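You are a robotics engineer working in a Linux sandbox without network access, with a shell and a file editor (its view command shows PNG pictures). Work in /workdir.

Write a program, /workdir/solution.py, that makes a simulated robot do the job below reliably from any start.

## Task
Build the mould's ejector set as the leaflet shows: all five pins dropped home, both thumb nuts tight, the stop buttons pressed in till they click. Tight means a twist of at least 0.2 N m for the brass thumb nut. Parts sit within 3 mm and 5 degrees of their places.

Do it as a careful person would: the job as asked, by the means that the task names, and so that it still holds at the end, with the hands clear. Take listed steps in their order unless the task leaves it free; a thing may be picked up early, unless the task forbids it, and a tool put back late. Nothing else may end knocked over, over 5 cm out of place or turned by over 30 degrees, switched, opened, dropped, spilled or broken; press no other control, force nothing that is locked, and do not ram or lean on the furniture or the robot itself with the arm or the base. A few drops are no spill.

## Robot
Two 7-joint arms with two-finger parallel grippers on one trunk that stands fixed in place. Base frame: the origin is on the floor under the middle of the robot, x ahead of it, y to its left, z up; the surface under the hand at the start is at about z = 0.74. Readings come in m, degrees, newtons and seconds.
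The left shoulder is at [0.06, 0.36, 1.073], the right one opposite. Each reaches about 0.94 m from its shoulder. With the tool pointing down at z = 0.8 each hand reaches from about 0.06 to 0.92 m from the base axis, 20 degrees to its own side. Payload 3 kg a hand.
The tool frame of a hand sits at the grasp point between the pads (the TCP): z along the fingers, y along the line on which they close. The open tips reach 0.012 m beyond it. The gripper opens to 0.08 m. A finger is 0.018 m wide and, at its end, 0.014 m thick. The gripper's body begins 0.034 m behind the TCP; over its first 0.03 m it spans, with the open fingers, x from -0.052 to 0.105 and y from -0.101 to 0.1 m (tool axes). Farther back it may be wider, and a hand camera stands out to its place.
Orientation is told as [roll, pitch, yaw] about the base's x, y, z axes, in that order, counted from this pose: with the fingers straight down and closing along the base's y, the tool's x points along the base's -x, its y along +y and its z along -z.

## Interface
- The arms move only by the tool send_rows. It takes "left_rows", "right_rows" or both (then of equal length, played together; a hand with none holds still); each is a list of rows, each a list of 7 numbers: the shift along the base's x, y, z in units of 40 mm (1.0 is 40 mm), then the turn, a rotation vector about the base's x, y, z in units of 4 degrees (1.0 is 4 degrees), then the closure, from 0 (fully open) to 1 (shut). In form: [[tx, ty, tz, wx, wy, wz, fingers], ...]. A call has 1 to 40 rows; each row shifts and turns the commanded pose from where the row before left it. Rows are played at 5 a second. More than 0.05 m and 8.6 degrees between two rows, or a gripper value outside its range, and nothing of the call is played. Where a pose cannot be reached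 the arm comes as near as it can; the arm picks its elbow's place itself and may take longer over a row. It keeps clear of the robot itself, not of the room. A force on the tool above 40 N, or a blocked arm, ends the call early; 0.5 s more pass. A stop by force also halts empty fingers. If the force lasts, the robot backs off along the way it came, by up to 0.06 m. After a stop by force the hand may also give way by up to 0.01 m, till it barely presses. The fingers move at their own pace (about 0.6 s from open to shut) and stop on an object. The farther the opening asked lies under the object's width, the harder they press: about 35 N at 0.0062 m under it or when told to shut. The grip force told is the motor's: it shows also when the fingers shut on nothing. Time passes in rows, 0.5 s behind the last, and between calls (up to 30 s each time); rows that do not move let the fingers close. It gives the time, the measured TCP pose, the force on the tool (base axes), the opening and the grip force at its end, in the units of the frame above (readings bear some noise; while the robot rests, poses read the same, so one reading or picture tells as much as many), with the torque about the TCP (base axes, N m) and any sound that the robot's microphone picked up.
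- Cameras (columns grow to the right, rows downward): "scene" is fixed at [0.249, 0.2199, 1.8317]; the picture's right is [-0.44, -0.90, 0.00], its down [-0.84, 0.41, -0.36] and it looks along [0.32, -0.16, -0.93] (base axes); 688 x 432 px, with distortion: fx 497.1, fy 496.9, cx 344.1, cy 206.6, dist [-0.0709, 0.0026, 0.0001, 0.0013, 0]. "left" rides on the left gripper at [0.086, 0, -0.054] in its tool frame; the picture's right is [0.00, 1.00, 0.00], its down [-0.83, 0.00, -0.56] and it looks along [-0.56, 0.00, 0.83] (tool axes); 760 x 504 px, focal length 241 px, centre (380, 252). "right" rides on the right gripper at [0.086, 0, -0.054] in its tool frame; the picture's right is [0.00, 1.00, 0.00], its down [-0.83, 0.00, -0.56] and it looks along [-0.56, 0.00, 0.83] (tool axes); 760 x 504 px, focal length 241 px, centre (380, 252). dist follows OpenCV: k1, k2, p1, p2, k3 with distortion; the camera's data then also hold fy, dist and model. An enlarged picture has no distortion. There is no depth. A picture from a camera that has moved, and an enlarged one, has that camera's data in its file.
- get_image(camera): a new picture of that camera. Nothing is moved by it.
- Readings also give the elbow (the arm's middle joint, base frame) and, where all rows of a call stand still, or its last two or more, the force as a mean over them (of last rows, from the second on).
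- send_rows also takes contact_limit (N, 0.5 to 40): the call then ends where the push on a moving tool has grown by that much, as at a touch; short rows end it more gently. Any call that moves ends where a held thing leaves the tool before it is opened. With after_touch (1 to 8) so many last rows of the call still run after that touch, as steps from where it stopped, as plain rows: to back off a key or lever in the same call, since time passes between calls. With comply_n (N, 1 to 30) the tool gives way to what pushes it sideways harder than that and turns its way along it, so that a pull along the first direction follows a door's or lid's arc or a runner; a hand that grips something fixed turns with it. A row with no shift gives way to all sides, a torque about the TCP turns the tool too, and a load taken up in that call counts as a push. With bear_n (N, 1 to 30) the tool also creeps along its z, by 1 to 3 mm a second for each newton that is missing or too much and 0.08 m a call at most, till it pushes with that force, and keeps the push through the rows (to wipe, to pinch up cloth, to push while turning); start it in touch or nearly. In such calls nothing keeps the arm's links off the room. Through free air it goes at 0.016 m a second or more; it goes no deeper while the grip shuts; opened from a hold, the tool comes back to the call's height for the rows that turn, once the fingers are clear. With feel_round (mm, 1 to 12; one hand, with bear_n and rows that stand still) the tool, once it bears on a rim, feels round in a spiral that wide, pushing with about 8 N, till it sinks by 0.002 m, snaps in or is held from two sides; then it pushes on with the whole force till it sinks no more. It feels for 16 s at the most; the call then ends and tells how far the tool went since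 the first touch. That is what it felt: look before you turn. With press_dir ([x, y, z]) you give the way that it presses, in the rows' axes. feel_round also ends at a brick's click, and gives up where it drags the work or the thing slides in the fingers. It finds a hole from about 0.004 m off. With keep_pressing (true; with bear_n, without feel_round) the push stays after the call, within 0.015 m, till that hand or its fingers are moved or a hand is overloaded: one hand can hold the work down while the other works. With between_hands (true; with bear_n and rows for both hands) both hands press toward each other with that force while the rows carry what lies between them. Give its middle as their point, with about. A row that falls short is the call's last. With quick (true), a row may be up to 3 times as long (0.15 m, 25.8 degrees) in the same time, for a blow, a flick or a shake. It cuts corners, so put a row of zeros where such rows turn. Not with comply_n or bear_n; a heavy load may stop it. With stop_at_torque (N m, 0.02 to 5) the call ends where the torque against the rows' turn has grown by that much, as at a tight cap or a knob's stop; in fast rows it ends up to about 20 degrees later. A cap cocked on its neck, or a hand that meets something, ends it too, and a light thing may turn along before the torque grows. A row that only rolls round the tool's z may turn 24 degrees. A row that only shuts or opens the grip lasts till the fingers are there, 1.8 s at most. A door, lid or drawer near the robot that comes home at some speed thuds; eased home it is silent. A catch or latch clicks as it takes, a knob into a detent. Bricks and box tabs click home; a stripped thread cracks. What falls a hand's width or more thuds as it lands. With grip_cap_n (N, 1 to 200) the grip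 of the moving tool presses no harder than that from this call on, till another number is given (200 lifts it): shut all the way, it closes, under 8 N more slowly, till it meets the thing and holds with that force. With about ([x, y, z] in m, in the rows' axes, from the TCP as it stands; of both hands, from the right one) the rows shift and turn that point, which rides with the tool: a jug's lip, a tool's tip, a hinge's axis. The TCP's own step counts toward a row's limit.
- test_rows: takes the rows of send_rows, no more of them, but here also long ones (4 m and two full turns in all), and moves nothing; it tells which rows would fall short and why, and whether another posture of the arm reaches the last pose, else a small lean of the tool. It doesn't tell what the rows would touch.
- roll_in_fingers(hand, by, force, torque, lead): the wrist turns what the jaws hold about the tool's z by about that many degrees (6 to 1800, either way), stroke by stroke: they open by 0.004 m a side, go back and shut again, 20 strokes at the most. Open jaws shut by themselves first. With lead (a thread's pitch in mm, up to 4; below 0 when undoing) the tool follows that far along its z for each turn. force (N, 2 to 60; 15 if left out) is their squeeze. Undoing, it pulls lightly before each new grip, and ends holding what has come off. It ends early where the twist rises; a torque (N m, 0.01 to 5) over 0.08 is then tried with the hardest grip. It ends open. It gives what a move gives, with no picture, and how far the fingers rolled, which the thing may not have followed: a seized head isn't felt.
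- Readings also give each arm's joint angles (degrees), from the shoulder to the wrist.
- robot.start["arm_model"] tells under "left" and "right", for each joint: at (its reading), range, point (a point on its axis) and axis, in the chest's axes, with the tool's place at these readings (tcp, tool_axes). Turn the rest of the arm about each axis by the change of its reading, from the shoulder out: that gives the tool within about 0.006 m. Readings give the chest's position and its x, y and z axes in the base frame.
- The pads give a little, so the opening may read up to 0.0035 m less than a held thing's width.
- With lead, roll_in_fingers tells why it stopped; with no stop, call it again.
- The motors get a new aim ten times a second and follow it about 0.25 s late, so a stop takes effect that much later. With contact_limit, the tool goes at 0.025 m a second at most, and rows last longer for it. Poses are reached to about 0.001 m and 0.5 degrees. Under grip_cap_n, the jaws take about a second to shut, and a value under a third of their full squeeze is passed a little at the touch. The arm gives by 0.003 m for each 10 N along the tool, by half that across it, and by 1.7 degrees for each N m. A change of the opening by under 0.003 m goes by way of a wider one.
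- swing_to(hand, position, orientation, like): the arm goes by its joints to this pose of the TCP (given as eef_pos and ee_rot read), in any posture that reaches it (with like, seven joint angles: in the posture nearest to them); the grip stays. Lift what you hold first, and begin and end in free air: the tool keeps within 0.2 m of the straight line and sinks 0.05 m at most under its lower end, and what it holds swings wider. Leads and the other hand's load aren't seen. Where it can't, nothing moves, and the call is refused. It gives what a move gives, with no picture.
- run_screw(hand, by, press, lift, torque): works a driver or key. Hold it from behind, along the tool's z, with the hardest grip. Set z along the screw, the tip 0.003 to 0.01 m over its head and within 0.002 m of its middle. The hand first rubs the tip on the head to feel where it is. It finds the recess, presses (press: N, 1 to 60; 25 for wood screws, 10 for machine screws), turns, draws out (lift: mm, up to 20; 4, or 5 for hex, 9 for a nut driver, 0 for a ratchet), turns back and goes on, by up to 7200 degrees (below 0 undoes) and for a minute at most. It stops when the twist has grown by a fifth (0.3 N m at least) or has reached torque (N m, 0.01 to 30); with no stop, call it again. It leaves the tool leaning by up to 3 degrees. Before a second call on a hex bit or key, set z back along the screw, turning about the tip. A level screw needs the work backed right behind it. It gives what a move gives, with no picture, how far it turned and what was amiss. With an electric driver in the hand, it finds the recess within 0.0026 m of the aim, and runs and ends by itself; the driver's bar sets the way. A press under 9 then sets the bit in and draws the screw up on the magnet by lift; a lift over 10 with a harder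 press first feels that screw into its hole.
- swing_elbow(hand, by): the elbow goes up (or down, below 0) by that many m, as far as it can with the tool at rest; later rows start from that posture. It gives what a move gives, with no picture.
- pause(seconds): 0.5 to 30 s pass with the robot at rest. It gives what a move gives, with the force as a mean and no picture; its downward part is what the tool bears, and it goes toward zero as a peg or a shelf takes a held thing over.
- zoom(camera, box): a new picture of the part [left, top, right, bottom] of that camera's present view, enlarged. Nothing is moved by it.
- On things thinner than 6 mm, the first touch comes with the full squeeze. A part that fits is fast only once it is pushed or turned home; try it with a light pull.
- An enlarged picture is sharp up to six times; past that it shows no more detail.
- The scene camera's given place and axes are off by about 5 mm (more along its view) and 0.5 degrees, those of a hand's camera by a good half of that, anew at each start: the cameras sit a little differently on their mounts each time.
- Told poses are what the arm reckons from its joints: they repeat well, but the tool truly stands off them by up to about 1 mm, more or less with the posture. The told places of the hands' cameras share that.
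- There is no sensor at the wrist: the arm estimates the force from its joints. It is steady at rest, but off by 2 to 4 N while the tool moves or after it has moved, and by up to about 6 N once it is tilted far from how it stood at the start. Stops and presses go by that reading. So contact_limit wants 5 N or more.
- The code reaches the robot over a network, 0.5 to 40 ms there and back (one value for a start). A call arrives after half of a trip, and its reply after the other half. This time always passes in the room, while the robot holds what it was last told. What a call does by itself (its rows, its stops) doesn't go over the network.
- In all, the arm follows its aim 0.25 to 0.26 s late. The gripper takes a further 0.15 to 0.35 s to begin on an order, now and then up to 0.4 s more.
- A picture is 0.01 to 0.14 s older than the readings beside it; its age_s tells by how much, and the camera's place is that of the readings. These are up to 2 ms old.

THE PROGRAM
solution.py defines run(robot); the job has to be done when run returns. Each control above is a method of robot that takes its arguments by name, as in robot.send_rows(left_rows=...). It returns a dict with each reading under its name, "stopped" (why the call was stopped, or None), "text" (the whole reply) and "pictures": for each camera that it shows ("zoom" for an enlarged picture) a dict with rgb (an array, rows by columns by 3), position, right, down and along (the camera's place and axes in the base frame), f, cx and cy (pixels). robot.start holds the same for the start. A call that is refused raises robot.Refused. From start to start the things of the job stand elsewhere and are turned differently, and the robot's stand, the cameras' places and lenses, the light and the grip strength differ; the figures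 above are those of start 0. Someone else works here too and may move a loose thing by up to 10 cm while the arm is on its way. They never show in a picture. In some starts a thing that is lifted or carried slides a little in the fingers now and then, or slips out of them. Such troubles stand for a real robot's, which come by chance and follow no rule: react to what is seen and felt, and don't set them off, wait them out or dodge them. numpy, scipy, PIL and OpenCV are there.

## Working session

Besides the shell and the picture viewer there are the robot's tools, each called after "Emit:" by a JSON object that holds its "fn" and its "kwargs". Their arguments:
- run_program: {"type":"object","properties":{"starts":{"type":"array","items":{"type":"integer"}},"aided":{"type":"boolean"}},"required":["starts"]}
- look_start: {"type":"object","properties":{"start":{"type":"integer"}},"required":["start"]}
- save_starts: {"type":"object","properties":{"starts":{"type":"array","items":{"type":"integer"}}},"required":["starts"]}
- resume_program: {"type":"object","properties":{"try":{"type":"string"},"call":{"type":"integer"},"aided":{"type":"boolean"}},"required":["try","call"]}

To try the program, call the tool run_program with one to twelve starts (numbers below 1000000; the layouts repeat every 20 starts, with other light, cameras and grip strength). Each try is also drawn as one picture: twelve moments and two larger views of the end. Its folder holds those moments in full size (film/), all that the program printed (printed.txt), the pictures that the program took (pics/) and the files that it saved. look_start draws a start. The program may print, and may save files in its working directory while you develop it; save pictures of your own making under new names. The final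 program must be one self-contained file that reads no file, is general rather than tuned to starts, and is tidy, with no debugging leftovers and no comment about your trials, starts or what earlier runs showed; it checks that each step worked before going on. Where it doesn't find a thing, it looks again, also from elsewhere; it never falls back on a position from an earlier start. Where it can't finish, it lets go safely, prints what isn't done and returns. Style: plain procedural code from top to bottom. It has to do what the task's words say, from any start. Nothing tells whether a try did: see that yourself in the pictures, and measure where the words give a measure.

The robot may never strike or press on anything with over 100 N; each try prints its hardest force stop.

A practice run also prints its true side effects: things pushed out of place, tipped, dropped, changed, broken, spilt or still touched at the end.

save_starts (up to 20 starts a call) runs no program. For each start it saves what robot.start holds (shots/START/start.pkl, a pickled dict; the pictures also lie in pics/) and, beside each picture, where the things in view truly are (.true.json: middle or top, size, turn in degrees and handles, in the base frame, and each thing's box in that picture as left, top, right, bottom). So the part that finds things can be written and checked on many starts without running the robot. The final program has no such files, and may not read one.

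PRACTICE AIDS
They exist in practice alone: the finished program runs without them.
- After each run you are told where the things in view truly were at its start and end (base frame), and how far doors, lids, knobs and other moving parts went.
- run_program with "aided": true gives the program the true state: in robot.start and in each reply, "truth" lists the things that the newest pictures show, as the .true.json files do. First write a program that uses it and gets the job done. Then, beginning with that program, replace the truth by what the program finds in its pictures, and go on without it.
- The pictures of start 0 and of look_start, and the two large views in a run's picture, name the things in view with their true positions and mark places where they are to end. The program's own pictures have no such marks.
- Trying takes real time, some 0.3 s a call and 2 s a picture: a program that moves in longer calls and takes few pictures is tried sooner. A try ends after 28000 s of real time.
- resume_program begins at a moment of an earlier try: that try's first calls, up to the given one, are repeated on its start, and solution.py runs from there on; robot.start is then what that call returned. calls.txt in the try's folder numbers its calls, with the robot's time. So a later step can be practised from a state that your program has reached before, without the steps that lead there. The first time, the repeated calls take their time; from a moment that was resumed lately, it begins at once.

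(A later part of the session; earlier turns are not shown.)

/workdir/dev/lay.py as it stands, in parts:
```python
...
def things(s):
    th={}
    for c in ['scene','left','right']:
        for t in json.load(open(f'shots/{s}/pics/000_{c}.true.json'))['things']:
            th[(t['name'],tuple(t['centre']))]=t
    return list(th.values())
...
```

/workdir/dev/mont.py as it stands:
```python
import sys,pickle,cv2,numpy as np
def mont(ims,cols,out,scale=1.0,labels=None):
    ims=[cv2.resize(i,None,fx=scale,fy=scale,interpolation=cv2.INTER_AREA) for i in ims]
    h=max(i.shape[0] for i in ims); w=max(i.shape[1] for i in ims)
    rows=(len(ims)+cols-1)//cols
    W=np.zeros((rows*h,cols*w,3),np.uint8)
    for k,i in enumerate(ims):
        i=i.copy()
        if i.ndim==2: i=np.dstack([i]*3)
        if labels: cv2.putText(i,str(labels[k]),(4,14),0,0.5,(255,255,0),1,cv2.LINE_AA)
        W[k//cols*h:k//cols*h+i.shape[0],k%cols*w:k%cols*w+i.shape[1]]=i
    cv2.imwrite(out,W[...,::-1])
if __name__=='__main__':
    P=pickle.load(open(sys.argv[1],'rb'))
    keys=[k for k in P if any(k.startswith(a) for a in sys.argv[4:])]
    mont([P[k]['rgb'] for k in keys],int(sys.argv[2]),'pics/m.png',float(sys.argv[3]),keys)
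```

View /workdir/pics/m.png

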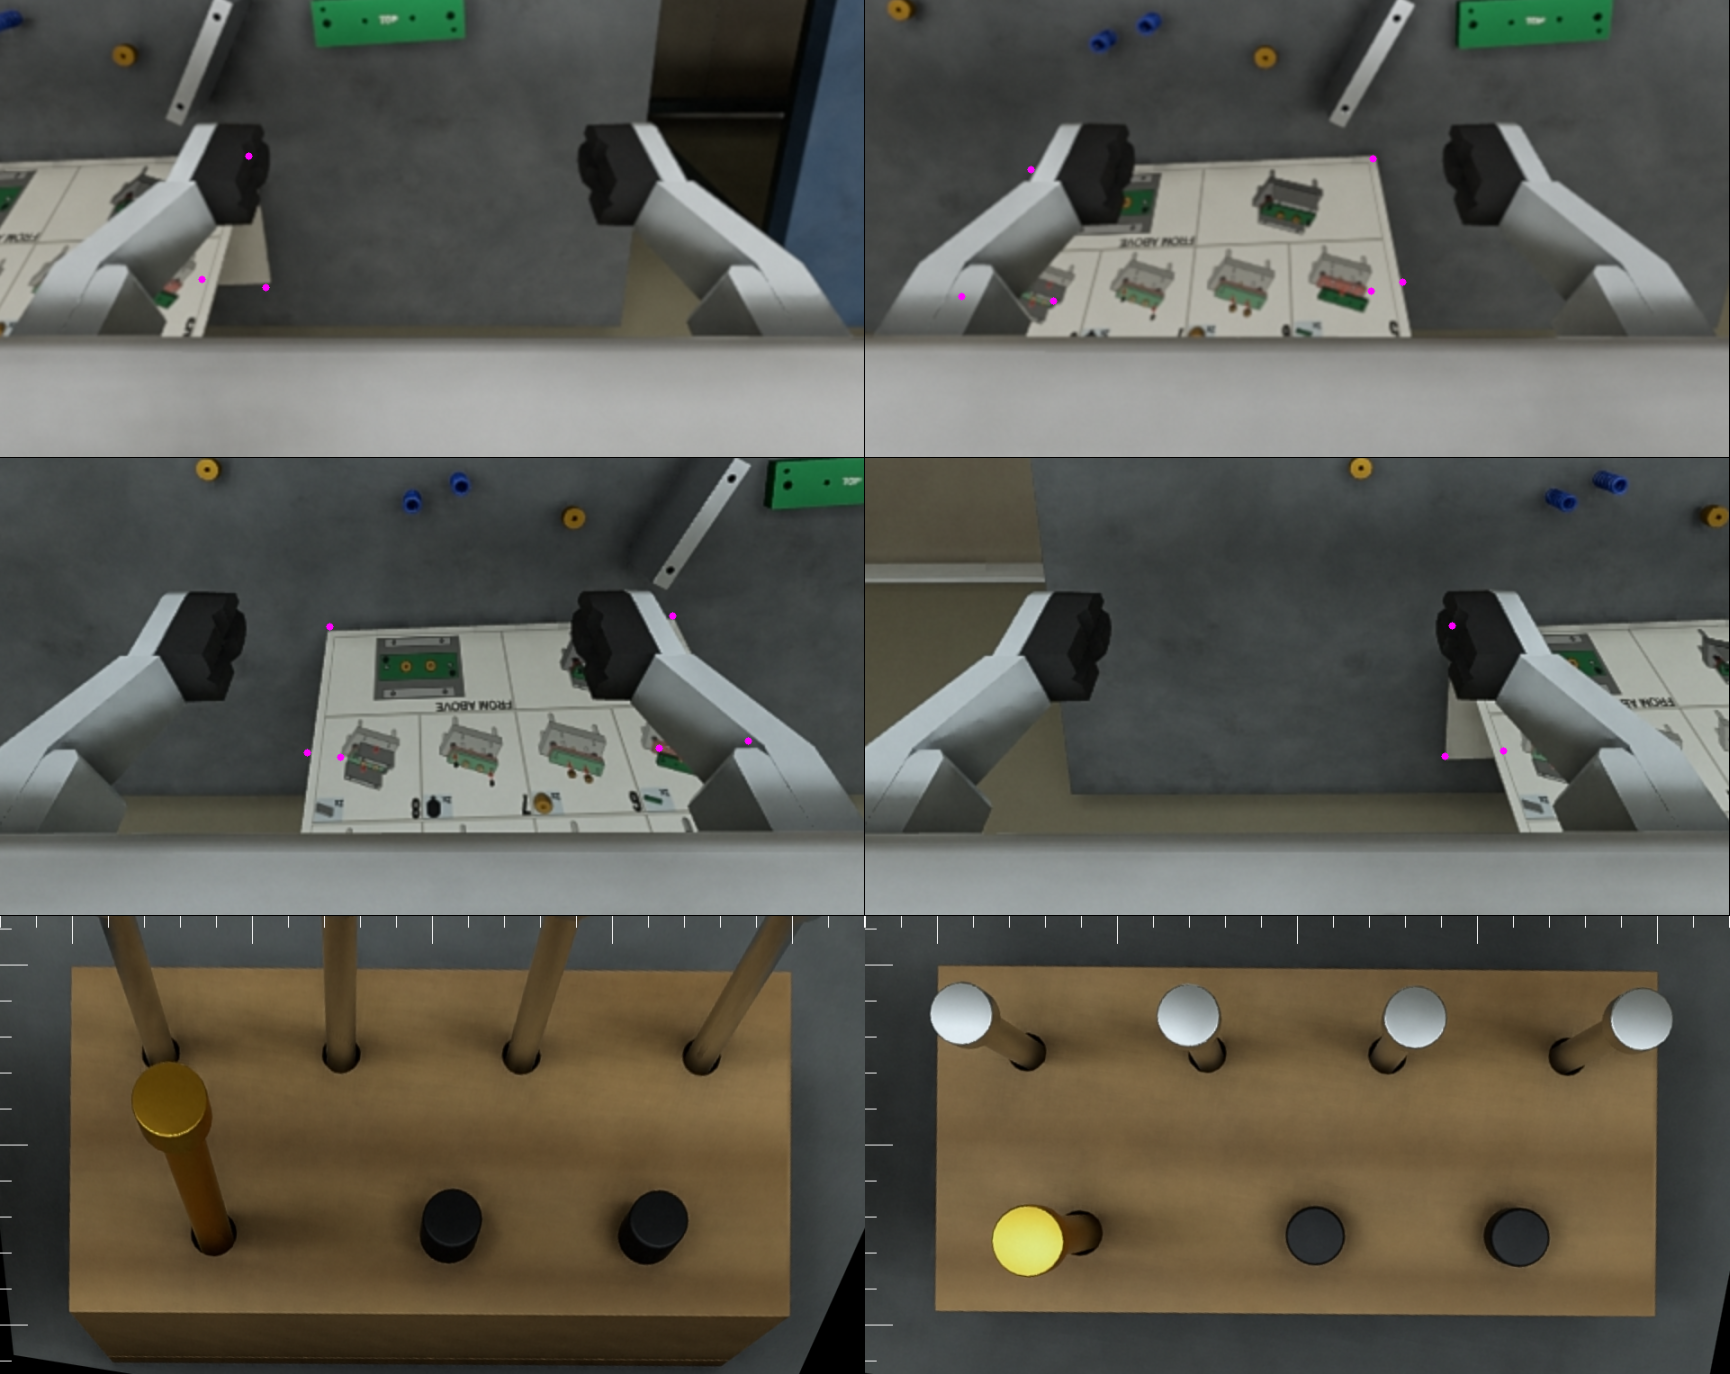

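```bash
mkdir -p /workdir/src; cd /workdir; cat > src/a_head.py <<'E'
"""Builds the mould's ejector set: springs, red plate, pins, green plate, nuts, buttons, rails.

Lengths are in millimetres and angles in degrees. A part's frame lies at the middle of its
underside as it stands in the finished set, with x along its length. A hand's pose is
(x, y, z, roll, pitch, yaw), with the yaw counted on past 180 degrees as the wrist turns.
"""
import itertools

import cv2
import numpy as np
from scipy.optimize import least_squares
from scipy.spatial.transform import Rotation

TABLE = 740.0
CORE_TOP = TABLE + 73
RED_TOP = CORE_TOP + 42
GREEN_TOP = RED_TOP + 12
POST_TOP = CORE_TOP + 53
STUD_TOP = RED_TOP + 23
RACK_TOP = TABLE + 40

# Places on the core plate and on the pin block, in their own frames.
POSTS = [(70, 0), (-70, 0)]
STUDS = [(27, 0), (-27, 0)]
PIN_HOLES = [(40, 17), (40, -17), (-40, 17), (-40, -17)]
BUTTON_HOLES = [(73, -16.5), (-73, 16.5)]
RAIL_LINES = [(0, 55), (0, -55)]
DOWELS = [(55, 55), (-55, 55), (55, -55), (-55, -55)]
RACK_SLOTS = {"pin": [(-75, 25), (-25, 25), (25, 25), (75, 25)],
              "sprue": [(-60, -25)], "button": [(5, -25), (60, -25)]}

# Length, width and height of the things that lie on the table, and how many there are.
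SIZE = {"core": (190, 132, 73), "rack": (200, 96, 40), "red": (170, 54, 12), "green": (170, 54, 12),
        "rail": (150, 18, 62), "spring": (20, 20, 30), "nut": (25, 25, 15),
        "pin": (14, 14, 88), "sprue": (16, 16, 88), "button": (16, 16, 18), "leaflet": (420, 193, 265)}
COUNT = {"core": 1, "rack": 1, "red": 1, "green": 1, "rail": 2, "spring": 2, "nut": 2}

HANDS = ("left", "right")
SIDE = {"left": 1, "right": -1}
DOWN = np.diag([-1.0, 1.0, -1.0])
CAMERA_AT = np.array([86.0, 0.0, -54.0])
CAMERA_AXES = np.array([[0, 1, 0], [-0.826, 0, -0.5637], [-0.5637, 0, 0.826]])

world = {}


class Trouble(Exception):
    """A step cannot be finished."""


# ---------------------------------------------------------------- frames

def frame(x, y, z, yaw=0.0, pitch=0.0, roll=0.0):
    out = np.eye(4)
    out[:3, :3] = Rotation.from_euler("xyz", [roll, pitch, yaw], degrees=True).as_matrix()
    out[:3, 3] = x, y, z
    return out


def apply(pose, points):
    return np.asarray(points, float) @ pose[:3, :3].T + pose[:3, 3]


def heading(pose):
    return np.degrees(np.arctan2(pose[1, 0], pose[0, 0]))


def wrap(angle, period=360.0):
    return (angle + period / 2) % period - period / 2


def distance(a, b):
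    return float(np.hypot(a[0] - b[0], a[1] - b[1]))


def corners(low, high):
    return np.array(list(itertools.product(*zip(low, high))), float)


E
cat > src/c_see.py <<'E'
# ---------------------------------------------------------------- pictures

def camera_view(hand, picture, correction):
    """A picture with its camera's place and axes (rows: right, down, along), set right."""
    u, _, v = np.linalg.svd(np.array([picture["right"], picture["down"], picture["along"]]))
    axes = u @ v
    return {"hand": hand, "f": picture["f"], "centre": np.array([picture["cx"], picture["cy"]]),
            "at": 1000 * np.asarray(picture["position"]) + correction[:3] @ axes,
            "axes": Rotation.from_rotvec(correction[3:], degrees=True).as_matrix().T @ axes}


def project(view, points):
    local = (np.asarray(points, float) - view["at"]) @ view["axes"].T
    return view["centre"] + view["f"] * local[..., :2] / np.maximum(local[..., 2:], 1.0)


def sample(image, pixels):
    pixels = np.clip(pixels - 0.5, -9, 9999).astype(np.float32)
    return cv2.remap(image, pixels[..., 0], pixels[..., 1], cv2.INTER_LINEAR)


def cover(mask, view, points):
    """Blanks out of a mask what a convex body hides."""
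    hull = cv2.convexHull(np.clip(project(view, points), -5000, 5000).astype(np.int32))
    cv2.fillConvexPoly(mask, hull, 0)


def develop(hand, picture, tool, opening):
    """Makes a view of a picture: colours with the table as grey, and a mask of what the hand leaves free."""
    view = camera_view(hand, picture, world["correction"][hand])
    rgb = np.asarray(picture["rgb"], np.float32)
    if hand not in world["balance"]:
        grey = np.median(rgb[100:300, 150:610].reshape(-1, 3), axis=0)
        world["balance"][hand] = grey.mean() / grey
    free = np.ones(rgb.shape[:2], np.float32)
    for low, high in hand_boxes(opening)[:6] + [((-40, -110, -60), (20, 110, -33))]:
        cover(free, view, apply(tool, corners(low, high)))
    view.update(rgb=rgb * world["balance"][hand], free=cv2.erode(free, np.ones((7, 7))),
                raw=picture, tool=tool)
    return view


def leaflet_corners(pose):
    return apply(pose, [(x, y, z) for x in (-214, 214) for y, z in ((-100, 0), (100, 0), (0, 268))])


def overhead(view, z, step):
    """The view as seen from straight above on the plane at height z: colours, mask, and x, y of each pixel."""
    height, width = view["free"].shape
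    rays = np.array([[u, v, 0] for u in (0, width) for v in (0, height)], float)
    rays = ((rays - [*view["centre"], -view["f"]]) @ view["axes"])
    rays /= np.maximum(-rays[:, 2:], 1e-3)
    drop = view["at"][2] - z
    seen = view["at"][:2] + drop * rays[:, :2]
    low = np.maximum.reduce([seen.min(0), view["at"][:2] - 1.1 * drop, [150, -700]])
    high = np.minimum.reduce([seen.max(0), view["at"][:2] + 1.1 * drop, [1000, 700]])
    high = np.maximum(high, low + 20 * step)
    grid = np.stack(np.meshgrid(np.arange(low[0], high[0], step), np.arange(low[1], high[1], step), [z]), -1)[:, :, 0]
    free = view["free"].copy()
    if "leaflet" in world:
        cover(free, view, leaflet_corners(world["leaflet"]))
    pixels = project(view, grid)
    return sample(view["rgb"], pixels), sample(free, pixels) > 0.99, grid[..., :2]


def in_sight(view, points):
    pixels = project(view, np.reshape(points, (1, -1, 3)))
    return sample(view["free"], pixels)[0] > 0.99


def coloured(rgb, kind):
    """Mask of the pixels that have the colour of this kind of thing."""
    hue, saturation, value = cv2.split(cv2.cvtColor(cv2.GaussianBlur(rgb, (0, 0), 0.8), cv2.COLOR_RGB2HSV))
    middle, spread, least = {"red": (2, 15, 0.5), "green": (142, 30, 0.35), "spring": (228, 22, 0.45),
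                             "rack": (35, 14, 0.36), "nut": (44, 17, 0.48)}[kind]
    return (abs(wrap(hue - middle)) < spread) & (saturation > least) & (value * saturation > 12)


def channel(view, kind):
    """The grey picture in which this kind of thing stands out bright."""
    weights = {"red": (1, -0.5, -0.5), "green": (-1, 1, 0), "spring": (-1, 0, 1), "rack": (1, 0, -1),
               "nut": (0.7, 0.3, -1)}.get(kind, (0.3, 0.4, 0.3))
    return view["rgb"] @ np.array(weights, np.float32)


# ---------------------------------------------------------------- finding things roughly

def blobs(view, kind, z, step=1.0):
    """Patches of a kind's colour on the plane at height z: (middle, length, width, yaw, area, whole in view)."""
    rgb, free, grid = overhead(view, z, step)
    mask = (coloured(rgb, kind) & free).astype(np.uint8)
    mask = cv2.morphologyEx(mask, cv2.MORPH_CLOSE, np.ones((3, 3), np.uint8))
    inner = cv2.erode(free.astype(np.uint8), np.ones((5, 5), np.uint8), borderValue=0)
    found = []
    for outline in cv2.findContours(mask, cv2.RETR_EXTERNAL, cv2.CHAIN_APPROX_NONE)[0]:
        area = cv2.contourArea(outline) * step ** 2
        if area > 100:
            middle, (a, b), angle = cv2.minAreaRect(outline)
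            whole = inner[outline[:, 0, 1], outline[:, 0, 0]].all()
            found.append((grid[0, 0] + step * np.array(middle), step * max(a, b), step * min(a, b),
                          angle if a >= b else angle + 90, area, whole))
    return found


def find_slabs(view, kind, base=TABLE):
    """Plates and the pin block, by their colour and size."""
    length, width, height = SIZE[kind]
    slack = 45 if kind == "rack" else 20
    return [frame(*middle, base, yaw) for middle, long, wide, yaw, area, whole in blobs(view, kind, base + height / 2)
            if whole and -8 < long - length < slack and -8 < wide - width < slack and area > 0.75 * length * width]


def find_springs(view):
    return [frame(*middle, TABLE) for middle, long, wide, _, area, whole in blobs(view, "spring", TABLE + 15)
            if whole and 15 < wide < 28 and long < 60 and area > 200]


def find_nuts(view):
    """Brass discs of a nut's size with little of that colour round them."""
    rgb, free, grid = overhead(view, TABLE + 12, 1.0)
    brass = coloured(rgb, "nut").astype(np.float32)
    radius = np.hypot(*np.mgrid[-21:22, -21:22])
    ring, around = (radius > 5) & (radius < 11.5), (radius > 17) & (radius < 21)
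    score = cv2.filter2D(brass, -1, ring / ring.sum() - 1.5 * around / around.sum())
    score = cv2.GaussianBlur(score, (0, 0), 1.5) * cv2.erode(free.astype(np.uint8), np.ones((27, 27), np.uint8), borderValue=0)
    found = [frame(*grid[i, j], TABLE) for i, j in peaks(score, 0.6, 21)]
    for rack in world["things"]["rack"]:
        off_rack = np.ones_like(view["free"])
        cover(off_rack, view, apply(rack, np.r_[corners((-100, -48, 0), (100, 48, 40)), corners((-70, -35, 40), (-50, -15, 94))]))
        found = [nut for nut in found if sample(off_rack, project(view, [[apply(nut, (0, 0, 15))]]))[0, 0] > 0.5]
    return found


def peaks(score, least, apart):
    tops = np.argwhere((score >= cv2.dilate(score, np.ones((apart, apart), np.uint8))) & (score > least))
    kept = []
    for top in tops:
        if all(distance(top, other) > apart / 2 for other in kept):
            kept.append(top)
    return kept


def dark_spots(view, z):
    """Holes of about 10 mm in bare steel at height z."""
    rgb, free, grid = overhead(view, z, 1.0)
    grey = cv2.GaussianBlur(rgb.mean(2), (0, 0), 1.3)
    plain = cv2.GaussianBlur(rgb.min(2) / (rgb.max(2) + 1), (0, 0), 1.3) > 0.7
    steel = grey * plain * free
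    around = np.min([np.roll(steel, (round(7 * np.cos(a)), round(7 * np.sin(a))), (0, 1))
                     for a in np.arange(8) * np.pi / 4], axis=0)
    score = cv2.GaussianBlur(np.maximum((around - grey) / (around + 10), 0) * free, (0, 0), 1.0)
    return np.array([grid[i, j] for i, j in peaks(score, 0.17, 11)]).reshape(-1, 2)


def find_core(view):
    """The bare core plate, by the pattern of its five holes."""
    spots = dark_spots(view, CORE_TOP)
    pattern = [(x, y, 0) for x, y in PIN_HOLES + [(0, 0)]]
    best, least = [], 7.0
    for a, b in itertools.permutations(spots, 2):
        if abs(distance(a, b) - 87) < 4:
            for skew in (-23, 23):
                pose = frame(*(a + b) / 2, TABLE, np.degrees(np.arctan2(*(a - b)[::-1])) + skew)
                misses = np.linalg.norm(apply(pose, pattern)[:, None, :2] - spots, axis=2).min(1)
                if np.sort(misses)[:4].sum() < least:
                    best, least = [pose], np.sort(misses)[:4].sum()
    return best


def find_rails(view):
    """Standing rails: two holes with an even steel strip between them that stands out from its sides."""
    found = []
    grey = channel(view, "rail")
    for a, b in itertools.combinations(dark_spots(view, TABLE + 62), 2):
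        if abs(distance(a, b) - 110) < 4:
            pose = frame(*(a + b) / 2, TABLE, np.degrees(np.arctan2(*(a - b)[::-1])))
            lines = [[(x, y, 62) for x in range(-44, 45, 4)] for y in (-14, -4, 4, 14)]
            shade = np.log(sample(grey, project(view, apply(pose, lines))) + 5)
            steps = np.median(abs(shade[[1, 2]] - shade[[0, 3]]), axis=1)
            if abs(np.diff(shade[1:3])).max() < 0.16 and steps.max() > 0.25:
                found.append(pose)
    return found


def find_leaflet(views):
    """The leaflet's pose, from where its white face borders on darker ground."""
    along = [(x, -96.5, 0) for x in range(-200, 201, 25)]
    slope = np.array([0, 0.342, 0.940])
    sides = [[np.array([s * 210, -96.5, 0]) + k * slope for k in range(15, 280, 30)] for s in (-1, 1)]
    border = np.array(along + sides[0] + sides[1])
    inward = np.array([slope] * len(along) + [(1, 0, 0)] * len(sides[0]) + [(-1, 0, 0)] * len(sides[1]))
    shades = [np.log(cv2.GaussianBlur(view["rgb"].min(2), (0, 0), 1.0) + 10) for view in views]
    best = np.array([950.0, 0.0, -90.0])
    for span, step, gap in (((300, 420, 44), (12, 30, 4), 14), ((16, 40, 5), (3, 5, 1), 6)):
        axes = [np.arange(b - s, b + s + 0.1, d) for b, s, d in zip(best, span, step)]
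        places = np.stack(np.meshgrid(axes[0], axes[1], [TABLE]), -1).reshape(-1, 1, 3)
        top = -np.inf
        for yaw in axes[2]:
            score = 0
            for view, shade in zip(views, shades):
                inner, outer = (project(view, places + apply(frame(0, 0, 0, yaw), border + s * gap * inward)) for s in (1, -1))
                seen = sample(view["free"], inner) * sample(view["free"], outer) > 0.99
                score = score + (np.clip(sample(shade, inner) - sample(shade, outer), -0.6, 0.6) * seen).sum(1)
            if score.max() > top:
                top, best = score.max(), np.array([*places[score.argmax(), 0, :2], yaw])
    return frame(best[0], best[1], TABLE, best[2]), top


def find(view, kind):
    if kind in ("red", "green", "rack"):
        return find_slabs(view, kind)
    return {"core": find_core, "rail": find_rails, "spring": find_springs, "nut": find_nuts}[kind](view)


E
cat > src/b_hand.py <<'E'
def hand_boxes(opening):
    """The hand as boxes in the tool's frame: pads, fingers, body, plug, camera and wrist."""
    half = opening / 2
    fingers = [(9, 14, -5, 12), (10.5, 19, -13, -5), (10.5, 25, -34, -13)]
    boxes = [((-x, min(s * half, s * (half + y)), z0), (x, max(s * half, s * (half + y)), z1))
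             for x, y, z0, z1 in fingers for s in (-1, 1)]
    return boxes + [((-22, -103, -50), (22, 103, -34)), ((-27, -103, -70), (27, 103, -50)),
                    ((-32, -103, -125), (32, 103, -70)), ((-52, -18, -82), (-27, 18, -44)),
                    ((72, -16, -84), (112, 16, -46)), ((27, -16, -100), (72, 16, -60)),
                    ((-55, -55, -290), (55, 55, -105))]


E
cat > dev/t1.py <<'E'
import pickle,sys,json,numpy as np,cv2,time,glob
sys.path.insert(0,'dev')
from mont import mont
from lay import things
exec(''.join(open(f).read() for f in sorted(glob.glob('src/[abc]_*.py'))))
KN={'mould core plate':'core','die spring':'spring','spacer rail':'rail','red retainer plate':'red','green back plate':'green','brass thumb nut':'nut'}
def toolof(p):
    A=np.array([p['right'],p['down'],p['along']]); R=A.T@CAMERA_AXES; T=np.eye(4); T[:3,:3]=R; T[:3,3]=np.array(p['position'])*1000-R@CAMERA_AT; return T
ims=[]
for s in map(int,sys.argv[1:]):
    P=pickle.load(open(glob.glob(f'runs/01[78]_start{s}/pics.pkl')[0],'rb'))
    world.clear(); world.update(correction={h:np.zeros(6) for h in HANDS},balance={},things={k:[] for k in COUNT})
    V=[develop(k[:-1],P[k],toolof(P[k]),80) for k in ('left1','right0','left0','right1')]
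    t=time.time(); world['leaflet'],top=find_leaflet(V); t1=time.time()-t
    print('start',s,'leaflet',world['leaflet'][:2,3],heading(world['leaflet']),round(top),'t',round(t1,1),world['balance'])
    tr=[(KN[t['name']],np.array(t['centre'][:2])*1000,t['yaw']) for t in things(s) if t['name'] in KN]
    seen=[[] for _ in tr]; t=time.time()
    for v in V:
        for kind in COUNT:
            F=find(v,kind)
            if kind=='rack':
                if F: world['things']['rack']=[frame(*F[0][:3,3],wrap(heading(F[0])+90,180)-90)]
                print(' rack',[(f[:2,3].round(),round(heading(f))) for f in F],end=''); continue
            for f in F:
                d=[distance(f[:2,3],c) if k==kind else 999 for k,c,y in tr]; i=np.argmin(d)
                if d[i]<15: seen[i].append(round(d[i]))
                else: print(' FALSE',kind,f[:2,3],end='')
    print('\n ',[(k,e) for (k,c,y),e in zip(tr,seen)],round(time.time()-t,1))
    for v in V[:2]:
        im=v['raw']['rgb'].copy()
        C=project(v,leaflet_corners(world['leaflet']))
        for a,b in ((0,3),(0,2),(3,5)): cv2.line(im,tuple(C[a].astype(int)),tuple(C[b].astype(int)),(255,0,255),1)
        im[v['free']<0.5]//=2
        ims.append(im[200:,100:660])
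mont(ims,4,'pics/m.png',0.8)
E
python3 dev/t1.py 0 1 2 3 4 5 6 7 8 9
```

```text
start 0 leaflet [961.  10.] -88.0 36 t 0.9 {'left': array([1.       , 0.9756098, 1.0256411], dtype=float32), 'right': array([1.0416666 , 0.97402596, 0.9868421 ], dtype=float32)}
 rack [(array([ 555., -173.]), 99)] FALSE rail [465.45013736  54.8       ] rack [(array([ 556., -174.]), 99)] FALSE rail [559.24950247 114.93      ] rack [] FALSE rail [464.40712511  49.04      ] FALSE rail [559.90712511 109.54      ] rack [(array([ 554., -161.]), 99)]
  [('core', [3, 2, 8]), ('spring', [5, 3, 2]), ('rail', [4, 2]), ('spring', [6, 3, 1]), ('rail', [3, 2]), ('red', [1, 2, 3]), ('green', [1, 3]), ('nut', [4, 3, 9, 5]), ('nut', [10, 3, 4])] 2.4
start 1 leaflet [889. 110.] -94.0 50 t 0.8 {'left': array([1.0043291, 0.9666667, 1.0311111], dtype=float32), 'right': array([1.0084388, 0.9715447, 1.0213674], dtype=float32)}
 rack [(array([ 623., -190.]), 88)] FALSE rail [413.31684248  40.61      ] rack [(array([ 626., -177.]), 89)] rack [] FALSE rail [411.46821919  26.5       ] rack [(array([ 624., -162.]), 88)]
  [('core', [3, 1, 4]), ('spring', [3, 3, 5, 5]), ('rail', [5, 3]), ('spring', [3, 3, 5]), ('rail', [4, 3]), ('red', [2, 5, 5]), ('green', [2, 4, 5]), ('nut', [4, 4, 4]), ('nut', [4, 2, 1])] 2.0
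start 2 leaflet [880. -80.] -91.0 51 t 0.7 {'left': array([1.0329218 , 0.98431367, 0.98431367], dtype=float32), 'right': array([1.045139  , 0.98366016, 0.97411007], dtype=float32)}
 rack [] rack [(array([ 682., -266.]), 95)] FALSE rail [623.50484922  83.77      ] rack [] rack [(array([ 681., -257.]), 95)]
  [('core', [4, 3, 4]), ('spring', [1, 1]), ('rail', [4, 3]), ('spring', [5, 2, 3]), ('rail', [3, 4, 4]), ('red', [4, 2, 4]), ('green', [5, 2, 6]), ('nut', [3, 2, 3]), ('nut', [3, 2, 2])] 2.0
start 3 leaflet [928.  20.] -76.0 45 t 0.8 {'left': array([1.0809523 , 0.98268396, 0.9458333 ], dtype=float32), 'right': array([1.051282 , 0.9879518, 0.9647059], dtype=float32)}
 rack [] rack [(array([ 722., -354.]), 84)] rack [] rack [(array([ 722., -338.]), 84)] FALSE rail [666.81880674 -70.        ]
  [('core', [3, 3, 7]), ('spring', [6, 2, 4]), ('rail', [2, 6, 2]), ('spring', [3, 4, 8]), ('rail', [6]), ('red', [6, 7, 6]), ('green', [7, 4]), ('nut', [3, 2, 6]), ('nut', [4, 2, 5])] 2.1
start 4 leaflet [835. -10.] -89.99999999999999 42 t 0.8 {'left': array([1.0303031, 0.9794239, 0.9916667], dtype=float32), 'right': array([1.0041152, 0.9918699, 1.0041152], dtype=float32)}
 rack [] FALSE rail [456.5204133   4.1      ] rack [(array([ 595., -241.]), 93)] rack [] rack [(array([ 595., -232.]), 93)]
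  [('core', [5, 1, 7]), ('spring', [5, 2, 4, 1]), ('rail', [10, 6]), ('spring', [5, 3, 2]), ('rail', [5, 3]), ('red', [6, 4, 6]), ('green', [5, 2, 5]), ('nut', [6, 3, 1]), ('nut', [7, 3, 2])] 2.0
start 5 leaflet [910.  55.] -80.0 46 t 0.8 {'left': array([1.       , 0.9895833, 1.0106384], dtype=float32), 'right': array([0.9333333, 0.9962547, 1.0813007], dtype=float32)}
 rack [] FALSE rail [468.87030486  45.7       ] FALSE nut [ 552.12273367 -388.8       ] rack [(array([ 591., -278.]), 71)] FALSE rail [472.51993321  52.96      ] FALSE rail [534.51993321 148.96      ] rack [] rack [(array([ 592., -269.]), 71)]
  [('core', [5, 4, 6]), ('spring', [8, 1, 3]), ('rail', [8, 5]), ('spring', [4, 4, 5]), ('rail', [6, 2]), ('red', [6, 5, 6]), ('green', [7, 7, 5]), ('nut', [5, 3, 3]), ('nut', [2, 4, 3, 3])] 2.1
start 6 leaflet [811.  80.] -87.0 53 t 0.8 {'left': array([1.0383142, 0.9713262, 0.992674 ], dtype=float32), 'right': array([1.0299146 , 0.9796748 , 0.99176955], dtype=float32)}
 rack [] FALSE rail [481.59612096 -84.17      ] FALSE rail [502.59612096  28.33      ] FALSE nut [ 483.63837209 -235.17      ] rack [(array([ 528., -234.]), 100)] rack [] rack [(array([ 528., -218.]), 100)] FALSE rail [477.69674278 -62.        ]
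  [('core', [4, 1, 2]), ('spring', [4, 1, 2]), ('rail', [7, 5]), ('spring', [4, 3, 5]), ('rail', [5, 4]), ('red', [4, 3, 6]), ('green', [3, 4]), ('nut', [4, 1, 2]), ('nut', [5, 2, 1])] 2.1
start 7 leaflet [ 799. -135.] -89.99999999999999 44 t 0.8 {'left': array([1.0288066 , 0.98039216, 0.9920635 ], dtype=float32), 'right': array([0.99145305, 0.978903  , 1.0311111 ], dtype=float32)}
 rack [] FALSE rail [ 434.84217437 -102.16      ] rack [(array([ 515., -321.]), 95)] FALSE rail [431.43363628 -94.11      ] rack [] rack [(array([ 516., -311.]), 95)]
  [('core', [1, 4, 4]), ('spring', [1, 5, 4]), ('rail', [1, 3, 1]), ('spring', [6, 4]), ('rail', [2, 4, 1]), ('red', [3, 3, 4]), ('green', []), ('nut', [2, 3, 3]), ('nut', [1, 5, 4])] 2.1
start 8 leaflet [859. 170.] -98.00000000000001 46 t 0.8 {'left': array([0.91803277, 0.98245615, 1.12      ], dtype=float32), 'right': array([0.97652584, 0.97652584, 1.050505  ], dtype=float32)}
 rack [] rack [(array([ 602., -245.]), 97)] rack [] rack [(array([ 599., -232.]), 97)]
  [('core', [3, 2, 4]), ('spring', [6, 4, 3]), ('rail', [1, 4, 3]), ('spring', [4, 3, 4]), ('rail', [1, 2]), ('red', [2, 5, 5]), ('green', [1, 7, 4]), ('nut', [3, 3, 5, 5]), ('nut', [3, 0, 2])] 2.0
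start 9 leaflet [793.  40.] -74.0 44 t 0.8 {'left': array([0.9616858, 0.9728682, 1.0726496], dtype=float32), 'right': array([0.9247312 , 0.97727275, 1.1168832 ], dtype=float32)}
 rack [] FALSE rail [346.19463439 -50.89      ] rack [(array([ 525., -269.]), 78)] FALSE rail [347.88499143 -40.98      ] rack [] rack [(array([ 525., -260.]), 78)] FALSE rail [348.09950866 -30.        ]
  [('core', []), ('spring', [4, 2]), ('rail', [1, 2]), ('spring', [2, 4, 4, 4]), ('rail', [2, 2]), ('red', [0, 4, 3]), ('green', [2, 6, 3]), ('nut', [2, 2, 2, 2]), ('nut', [2, 3, 3])] 2.0
```

View /workdir/pics/m.png

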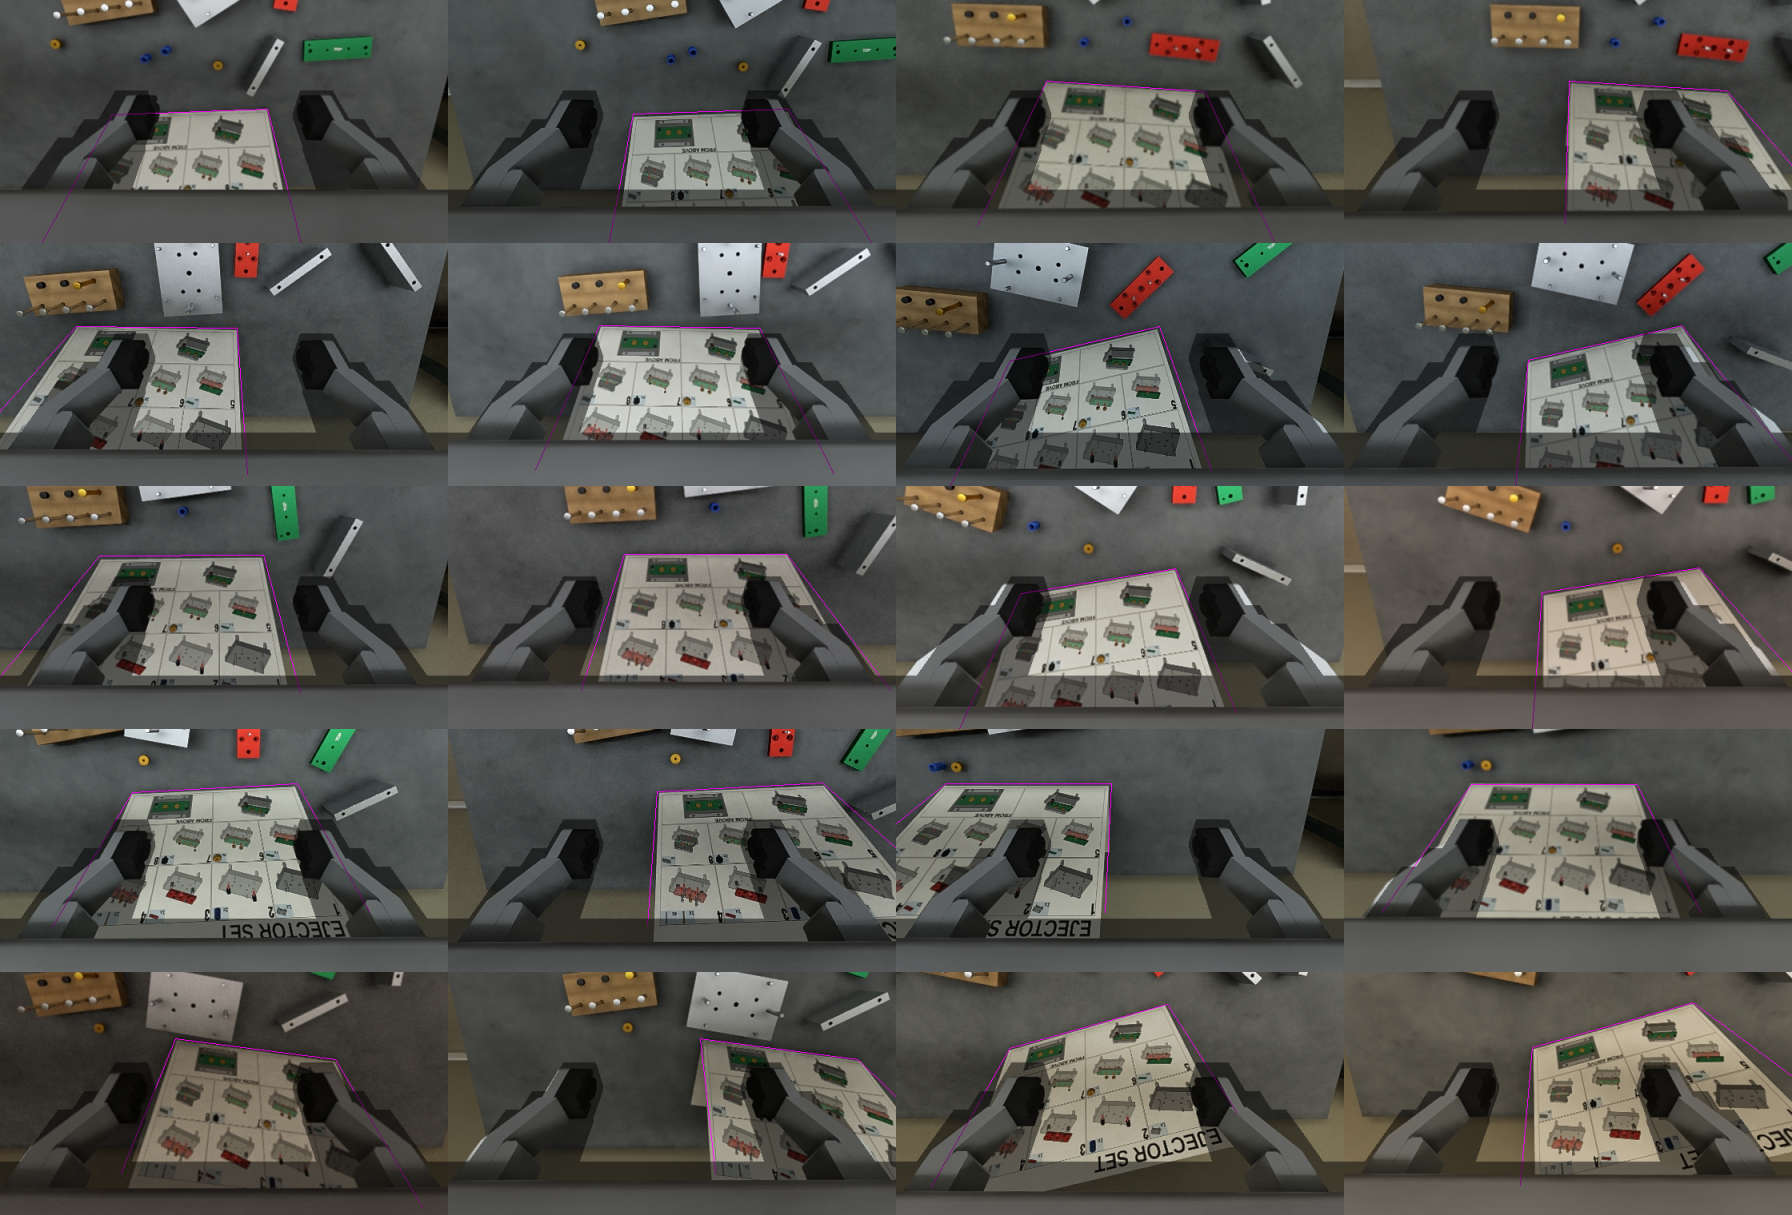

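```bash
cd /workdir; python3 - <<'E'
import pickle,numpy as np
from scipy.spatial.transform import Rotation as Rot
np.set_printoptions(precision=3,suppress=True,linewidth=200)
for s in range(20):
    d=pickle.load(open(f'shots/{s}/start.pkl','rb'))
    o=[]
    for h in ('left','right'):
        p=d['pictures'][h]; R=Rot.from_euler('xyz',d[h+'_ee_rot'],degrees=True).as_matrix()@np.diag([-1.,1,-1])
        o+=[((p['position']-d[h+'_eef_pos'])@R*1000).round(1),p['along']@R,p['f'],p['cx'],p['cy'],p['rgb'].shape[:2],[k for k in p if k in('dist','fy','model')]]
    print(s,*o)
print(d['arm_model']['right'])
E
ls runs/017_start0 runs/017_start0/pics; cat runs/017_start0/pics/*left*.json | head -30; cat runs/017_start0/calls.txt | cut -c1-150
```

```text
0 [ 86.3  -0.7 -53.7] [-0.563 -0.001  0.827] 241.0 380.0 252.0 (504, 760) [] [ 86.1   0.5 -54.6] [-0.562 -0.001  0.827] 241.0 380.0 252.0 (504, 760) []
1 [ 86.5  -0.7 -53.5] [-0.563  0.001  0.826] 241.0 380.0 252.0 (504, 760) [] [ 86.1   0.2 -54.5] [-0.563  0.001  0.826] 241.0 380.0 252.0 (504, 760) []
2 [ 86.3   0.7 -53.7] [-0.562  0.     0.827] 241.0 380.0 252.0 (504, 760) [] [ 86.1  -0.4 -54.4] [-0.561  0.001  0.828] 241.0 380.0 252.0 (504, 760) []
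3 [ 86.8  -0.6 -53.4] [-0.563 -0.001  0.826] 241.0 380.0 252.0 (504, 760) [] [ 86.    0.3 -54.4] [-0.563 -0.001  0.827] 241.0 380.0 252.0 (504, 760) []
4 [ 86.3  -0.6 -53.7] [-0.562  0.001  0.827] 241.0 380.0 252.0 (504, 760) [] [ 86.5   0.4 -54.1] [-0.562  0.001  0.827] 241.0 380.0 252.0 (504, 760) []
5 [ 86.6   0.5 -53.7] [-0.563 -0.     0.826] 241.0 380.0 252.0 (504, 760) [] [ 85.8  -0.1 -54.2] [-0.564 -0.001  0.826] 241.0 380.0 252.0 (504, 760) []
6 [ 86.7   0.1 -53.7] [-0.563 -0.002  0.827] 241.0 380.0 252.0 (504, 760) [] [ 86.    0.4 -54.3] [-0.563 -0.002  0.827] 241.0 380.0 252.0 (504, 760) []
7 [ 86.1  -0.7 -53.7] [-0.563  0.     0.827] 241.0 380.0 252.0 (504, 760) [] [ 87.5   0.5 -53.9] [-0.562 -0.001  0.827] 241.0 380.0 252.0 (504, 760) []
8 [ 85.8   0.4 -53.8] [-0.562 -0.003  0.827] 241.0 380.0 252.0 (504, 760) [] [ 86.6  -0.4 -54.3] [-0.561 -0.002  0.828] 241.0 380.0 252.0 (504, 760) []
9 [ 86.7  -0.8 -53.3] [-0.56  -0.001  0.828] 241.0 380.0 252.0 (504, 760) [] [ 86.    0.6 -54.5] [-0.561 -0.001  0.828] 241.0 380.0 252.0 (504, 760) []
10 [ 86.5  -0.6 -53.4] [-0.562 -0.001  0.827] 241.0 380.0 252.0 (504, 760) [] [ 86.2   0.5 -54.6] [-0.561 -0.001  0.828] 241.0 380.0 252.0 (504, 760) []
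11 [ 86.8   0.5 -53.5] [-0.562 -0.     0.827] 241.0 380.0 252.0 (504, 760) [] [ 85.9  -0.4 -54.8] [-0.562 -0.001  0.827] 241.0 380.0 252.0 (504, 760) []
12 [ 86.8  -0.2 -53.3] [-0.563 -0.     0.827] 241.0 380.0 252.0 (504, 760) [] [ 85.6  -0.  -54.3] [-0.562 -0.     0.827] 241.0 380.0 252.0 (504, 760) []
13 [ 85.8  -0.7 -53.7] [-0.559  0.     0.829] 241.0 380.0 252.0 (504, 760) [] [ 86.5   0.2 -54.4] [-0.559  0.     0.829] 241.0 380.0 252.0 (504, 760) []
14 [ 85.8   0.1 -53.9] [-0.563 -0.003  0.826] 241.0 380.0 252.0 (504, 760) [] [ 86.2  -0.3 -54.4] [-0.563 -0.002  0.826] 241.0 380.0 252.0 (504, 760) []
15 [ 86.9  -0.6 -53.5] [-0.562  0.     0.827] 241.0 380.0 252.0 (504, 760) [] [ 86.1   0.7 -54.7] [-0.562 -0.001  0.827] 241.0 380.0 252.0 (504, 760) []
16 [ 86.3   0.8 -53.8] [-0.562 -0.001  0.827] 241.0 380.0 252.0 (504, 760) [] [ 84.7  -0.3 -52.4] [-0.562 -0.     0.827] 241.0 380.0 252.0 (504, 760) []
17 [ 85.8   0.7 -53.8] [-0.561 -0.001  0.828] 241.0 380.0 252.0 (504, 760) [] [ 86.4  -0.5 -54.3] [-0.562 -0.001  0.827] 241.0 380.0 252.0 (504, 760) []
18 [ 86.5   0.4 -53.4] [-0.561  0.001  0.828] 241.0 380.0 252.0 (504, 760) [] [ 86.   -0.2 -54.1] [-0.561  0.001  0.828] 241.0 380.0 252.0 (504, 760) []
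19 [ 86.   -0.7 -53.6] [-0.561  0.001  0.828] 241.0 380.0 252.0 (504, 760) [] [ 86.3   0.3 -54.7] [-0.561  0.001  0.828] 241.0 380.0 252.0 (504, 760) []
{'at': [-1.88, -8.92, 0.01, 123.21, 0.01, 65.71, -1.91], 'range': [[-164.0, 164.0], [-99.0, 99.0], [-164.0, 164.0], [6.0, 174.0], [-164.0, 164.0], [-33.0, 179.0], [-209.0, 119.0]], 'point': [[0.06, -0.36, 0.0], [0.06, -0.36, 0.0], [0.011, -0.3584, 0.3122], [0.0925, -0.3611, 0.325], [0.4762, -0.3736, 0.2422], [0.4762, -0.3736, 0.2422], [0.5642, -0.3765, 0.1352]], 'axis': [[0.0, 0.0, 1.0], [0.0328, 0.9995, 0.0], [-0.1549, 0.0051, 0.9879], [0.0327, 0.9995, 0.0], [0.911, -0.0298, -0.4113], [0.0327, 0.9995, 0.0001], [0.0, 0.0001, -1.0]], 'slides': [False, False, False, False, False, False, False], 'tcp': [0.5642, -0.3765, 0.0352], 'tool_axes': [[-1.0, -0.0006, 0.0], [-0.0006, 1.0, 0.0001], [0.0, 0.0001, -1.0]]}
runs/017_start0:
calls.txt
film
film.png
pics
pics.pkl
printed.txt
solution.py

runs/017_start0/pics:
000_left.json
000_left.png
000_right.json
000_right.png
000_scene.json
000_scene.png
004_left.json
004_left.png
005_zoom.json
005_zoom.png
006_right.json
006_right.png
007_zoom.json
007_zoom.png
010_left.json
010_left.png
011_zoom.json
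011_zoom.png
012_right.json
012_right.png
013_zoom.json
013_zoom.png
{"position": [0.4186, 0.2473, 1.1298], "right": [0.0, 1.0, -0.0013], "down": [0.8267, 0.0007, 0.5628], "along": [0.5628, -0.001, -0.8267], "f": 241.0, "cx": 380.0, "cy": 252.0, "age_s": 0.023}{"position": [0.5596, 0.4204, 1.2196], "right": [0.0014, 1.0, -0.0025], "down": [0.9767, -0.0009, 0.2146], "along": [0.2146, -0.0028, -0.9767], "f": 241.0, "cx": 380.0, "cy": 252.0, "age_s": 0.021}{"position": [0.5603, 0.0991, 1.22], "right": [0.0008, 1.0, 0.0031], "down": [0.9782, -0.0014, 0.2076], "along": [0.2076, 0.0029, -0.9783], "f": 241.0, "cx": 380.0, "cy": 252.0, "age_s": 0.031}1 0.1 s test_rows
2 0.1 s test_rows
3 3.6 s send_rows
4 3.6 s get_image
5 3.6 s zoom
6 3.6 s get_image
7 3.6 s zoom
8 7.3 s send_rows
9 7.3 s get_image
10 7.4 s zoom
11 7.4 s get_image
12 7.4 s zoom
```

```bash
cd /workdir; python3 - <<'E'
import pickle,sys
sys.path.insert(0,'dev')
from mont import mont
P={}
for r in ('005','012','014'):
    for k,v in pickle.load(open(f'runs/{r}_start0/pics.pkl','rb')).items(): P[r+k]=v
print(list(P))
keys=[k for k in P if any(t in k for t in ('held','hover','down','pinh'))]
keys=[k for k in keys if not ('pinh' in k and k[-1] in '23')]
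mont([P[k]['rgb'] for k in keys],4,'pics/m.png',0.62,keys)
E
```

```text
['005sp0', '005sph0', '005sp1', '005sph1', '005aftersprings', '005redheld', '005redhover', '005afterred', '012rack', '012pin0', '012pinh0', '012pin1', '012pinh1', '012pin2', '012pinh2', '012pin3', '012pinh3', '012pin4', '012pinh4', '012afterpins', '012greenheld', '012greenhover', '012aftergreen', '012nut', '012nutheld', '012nuthover', '012nutdown', '014btn0', '014btnheld0', '014btnhover0', '014btndown0', '014btnpress0', '014btn1', '014btnheld1', '014btnhover1', '014btndown1', '014btnpress1', '014afterbtn', '014railheld', '014railhover', '014afterrail']
```

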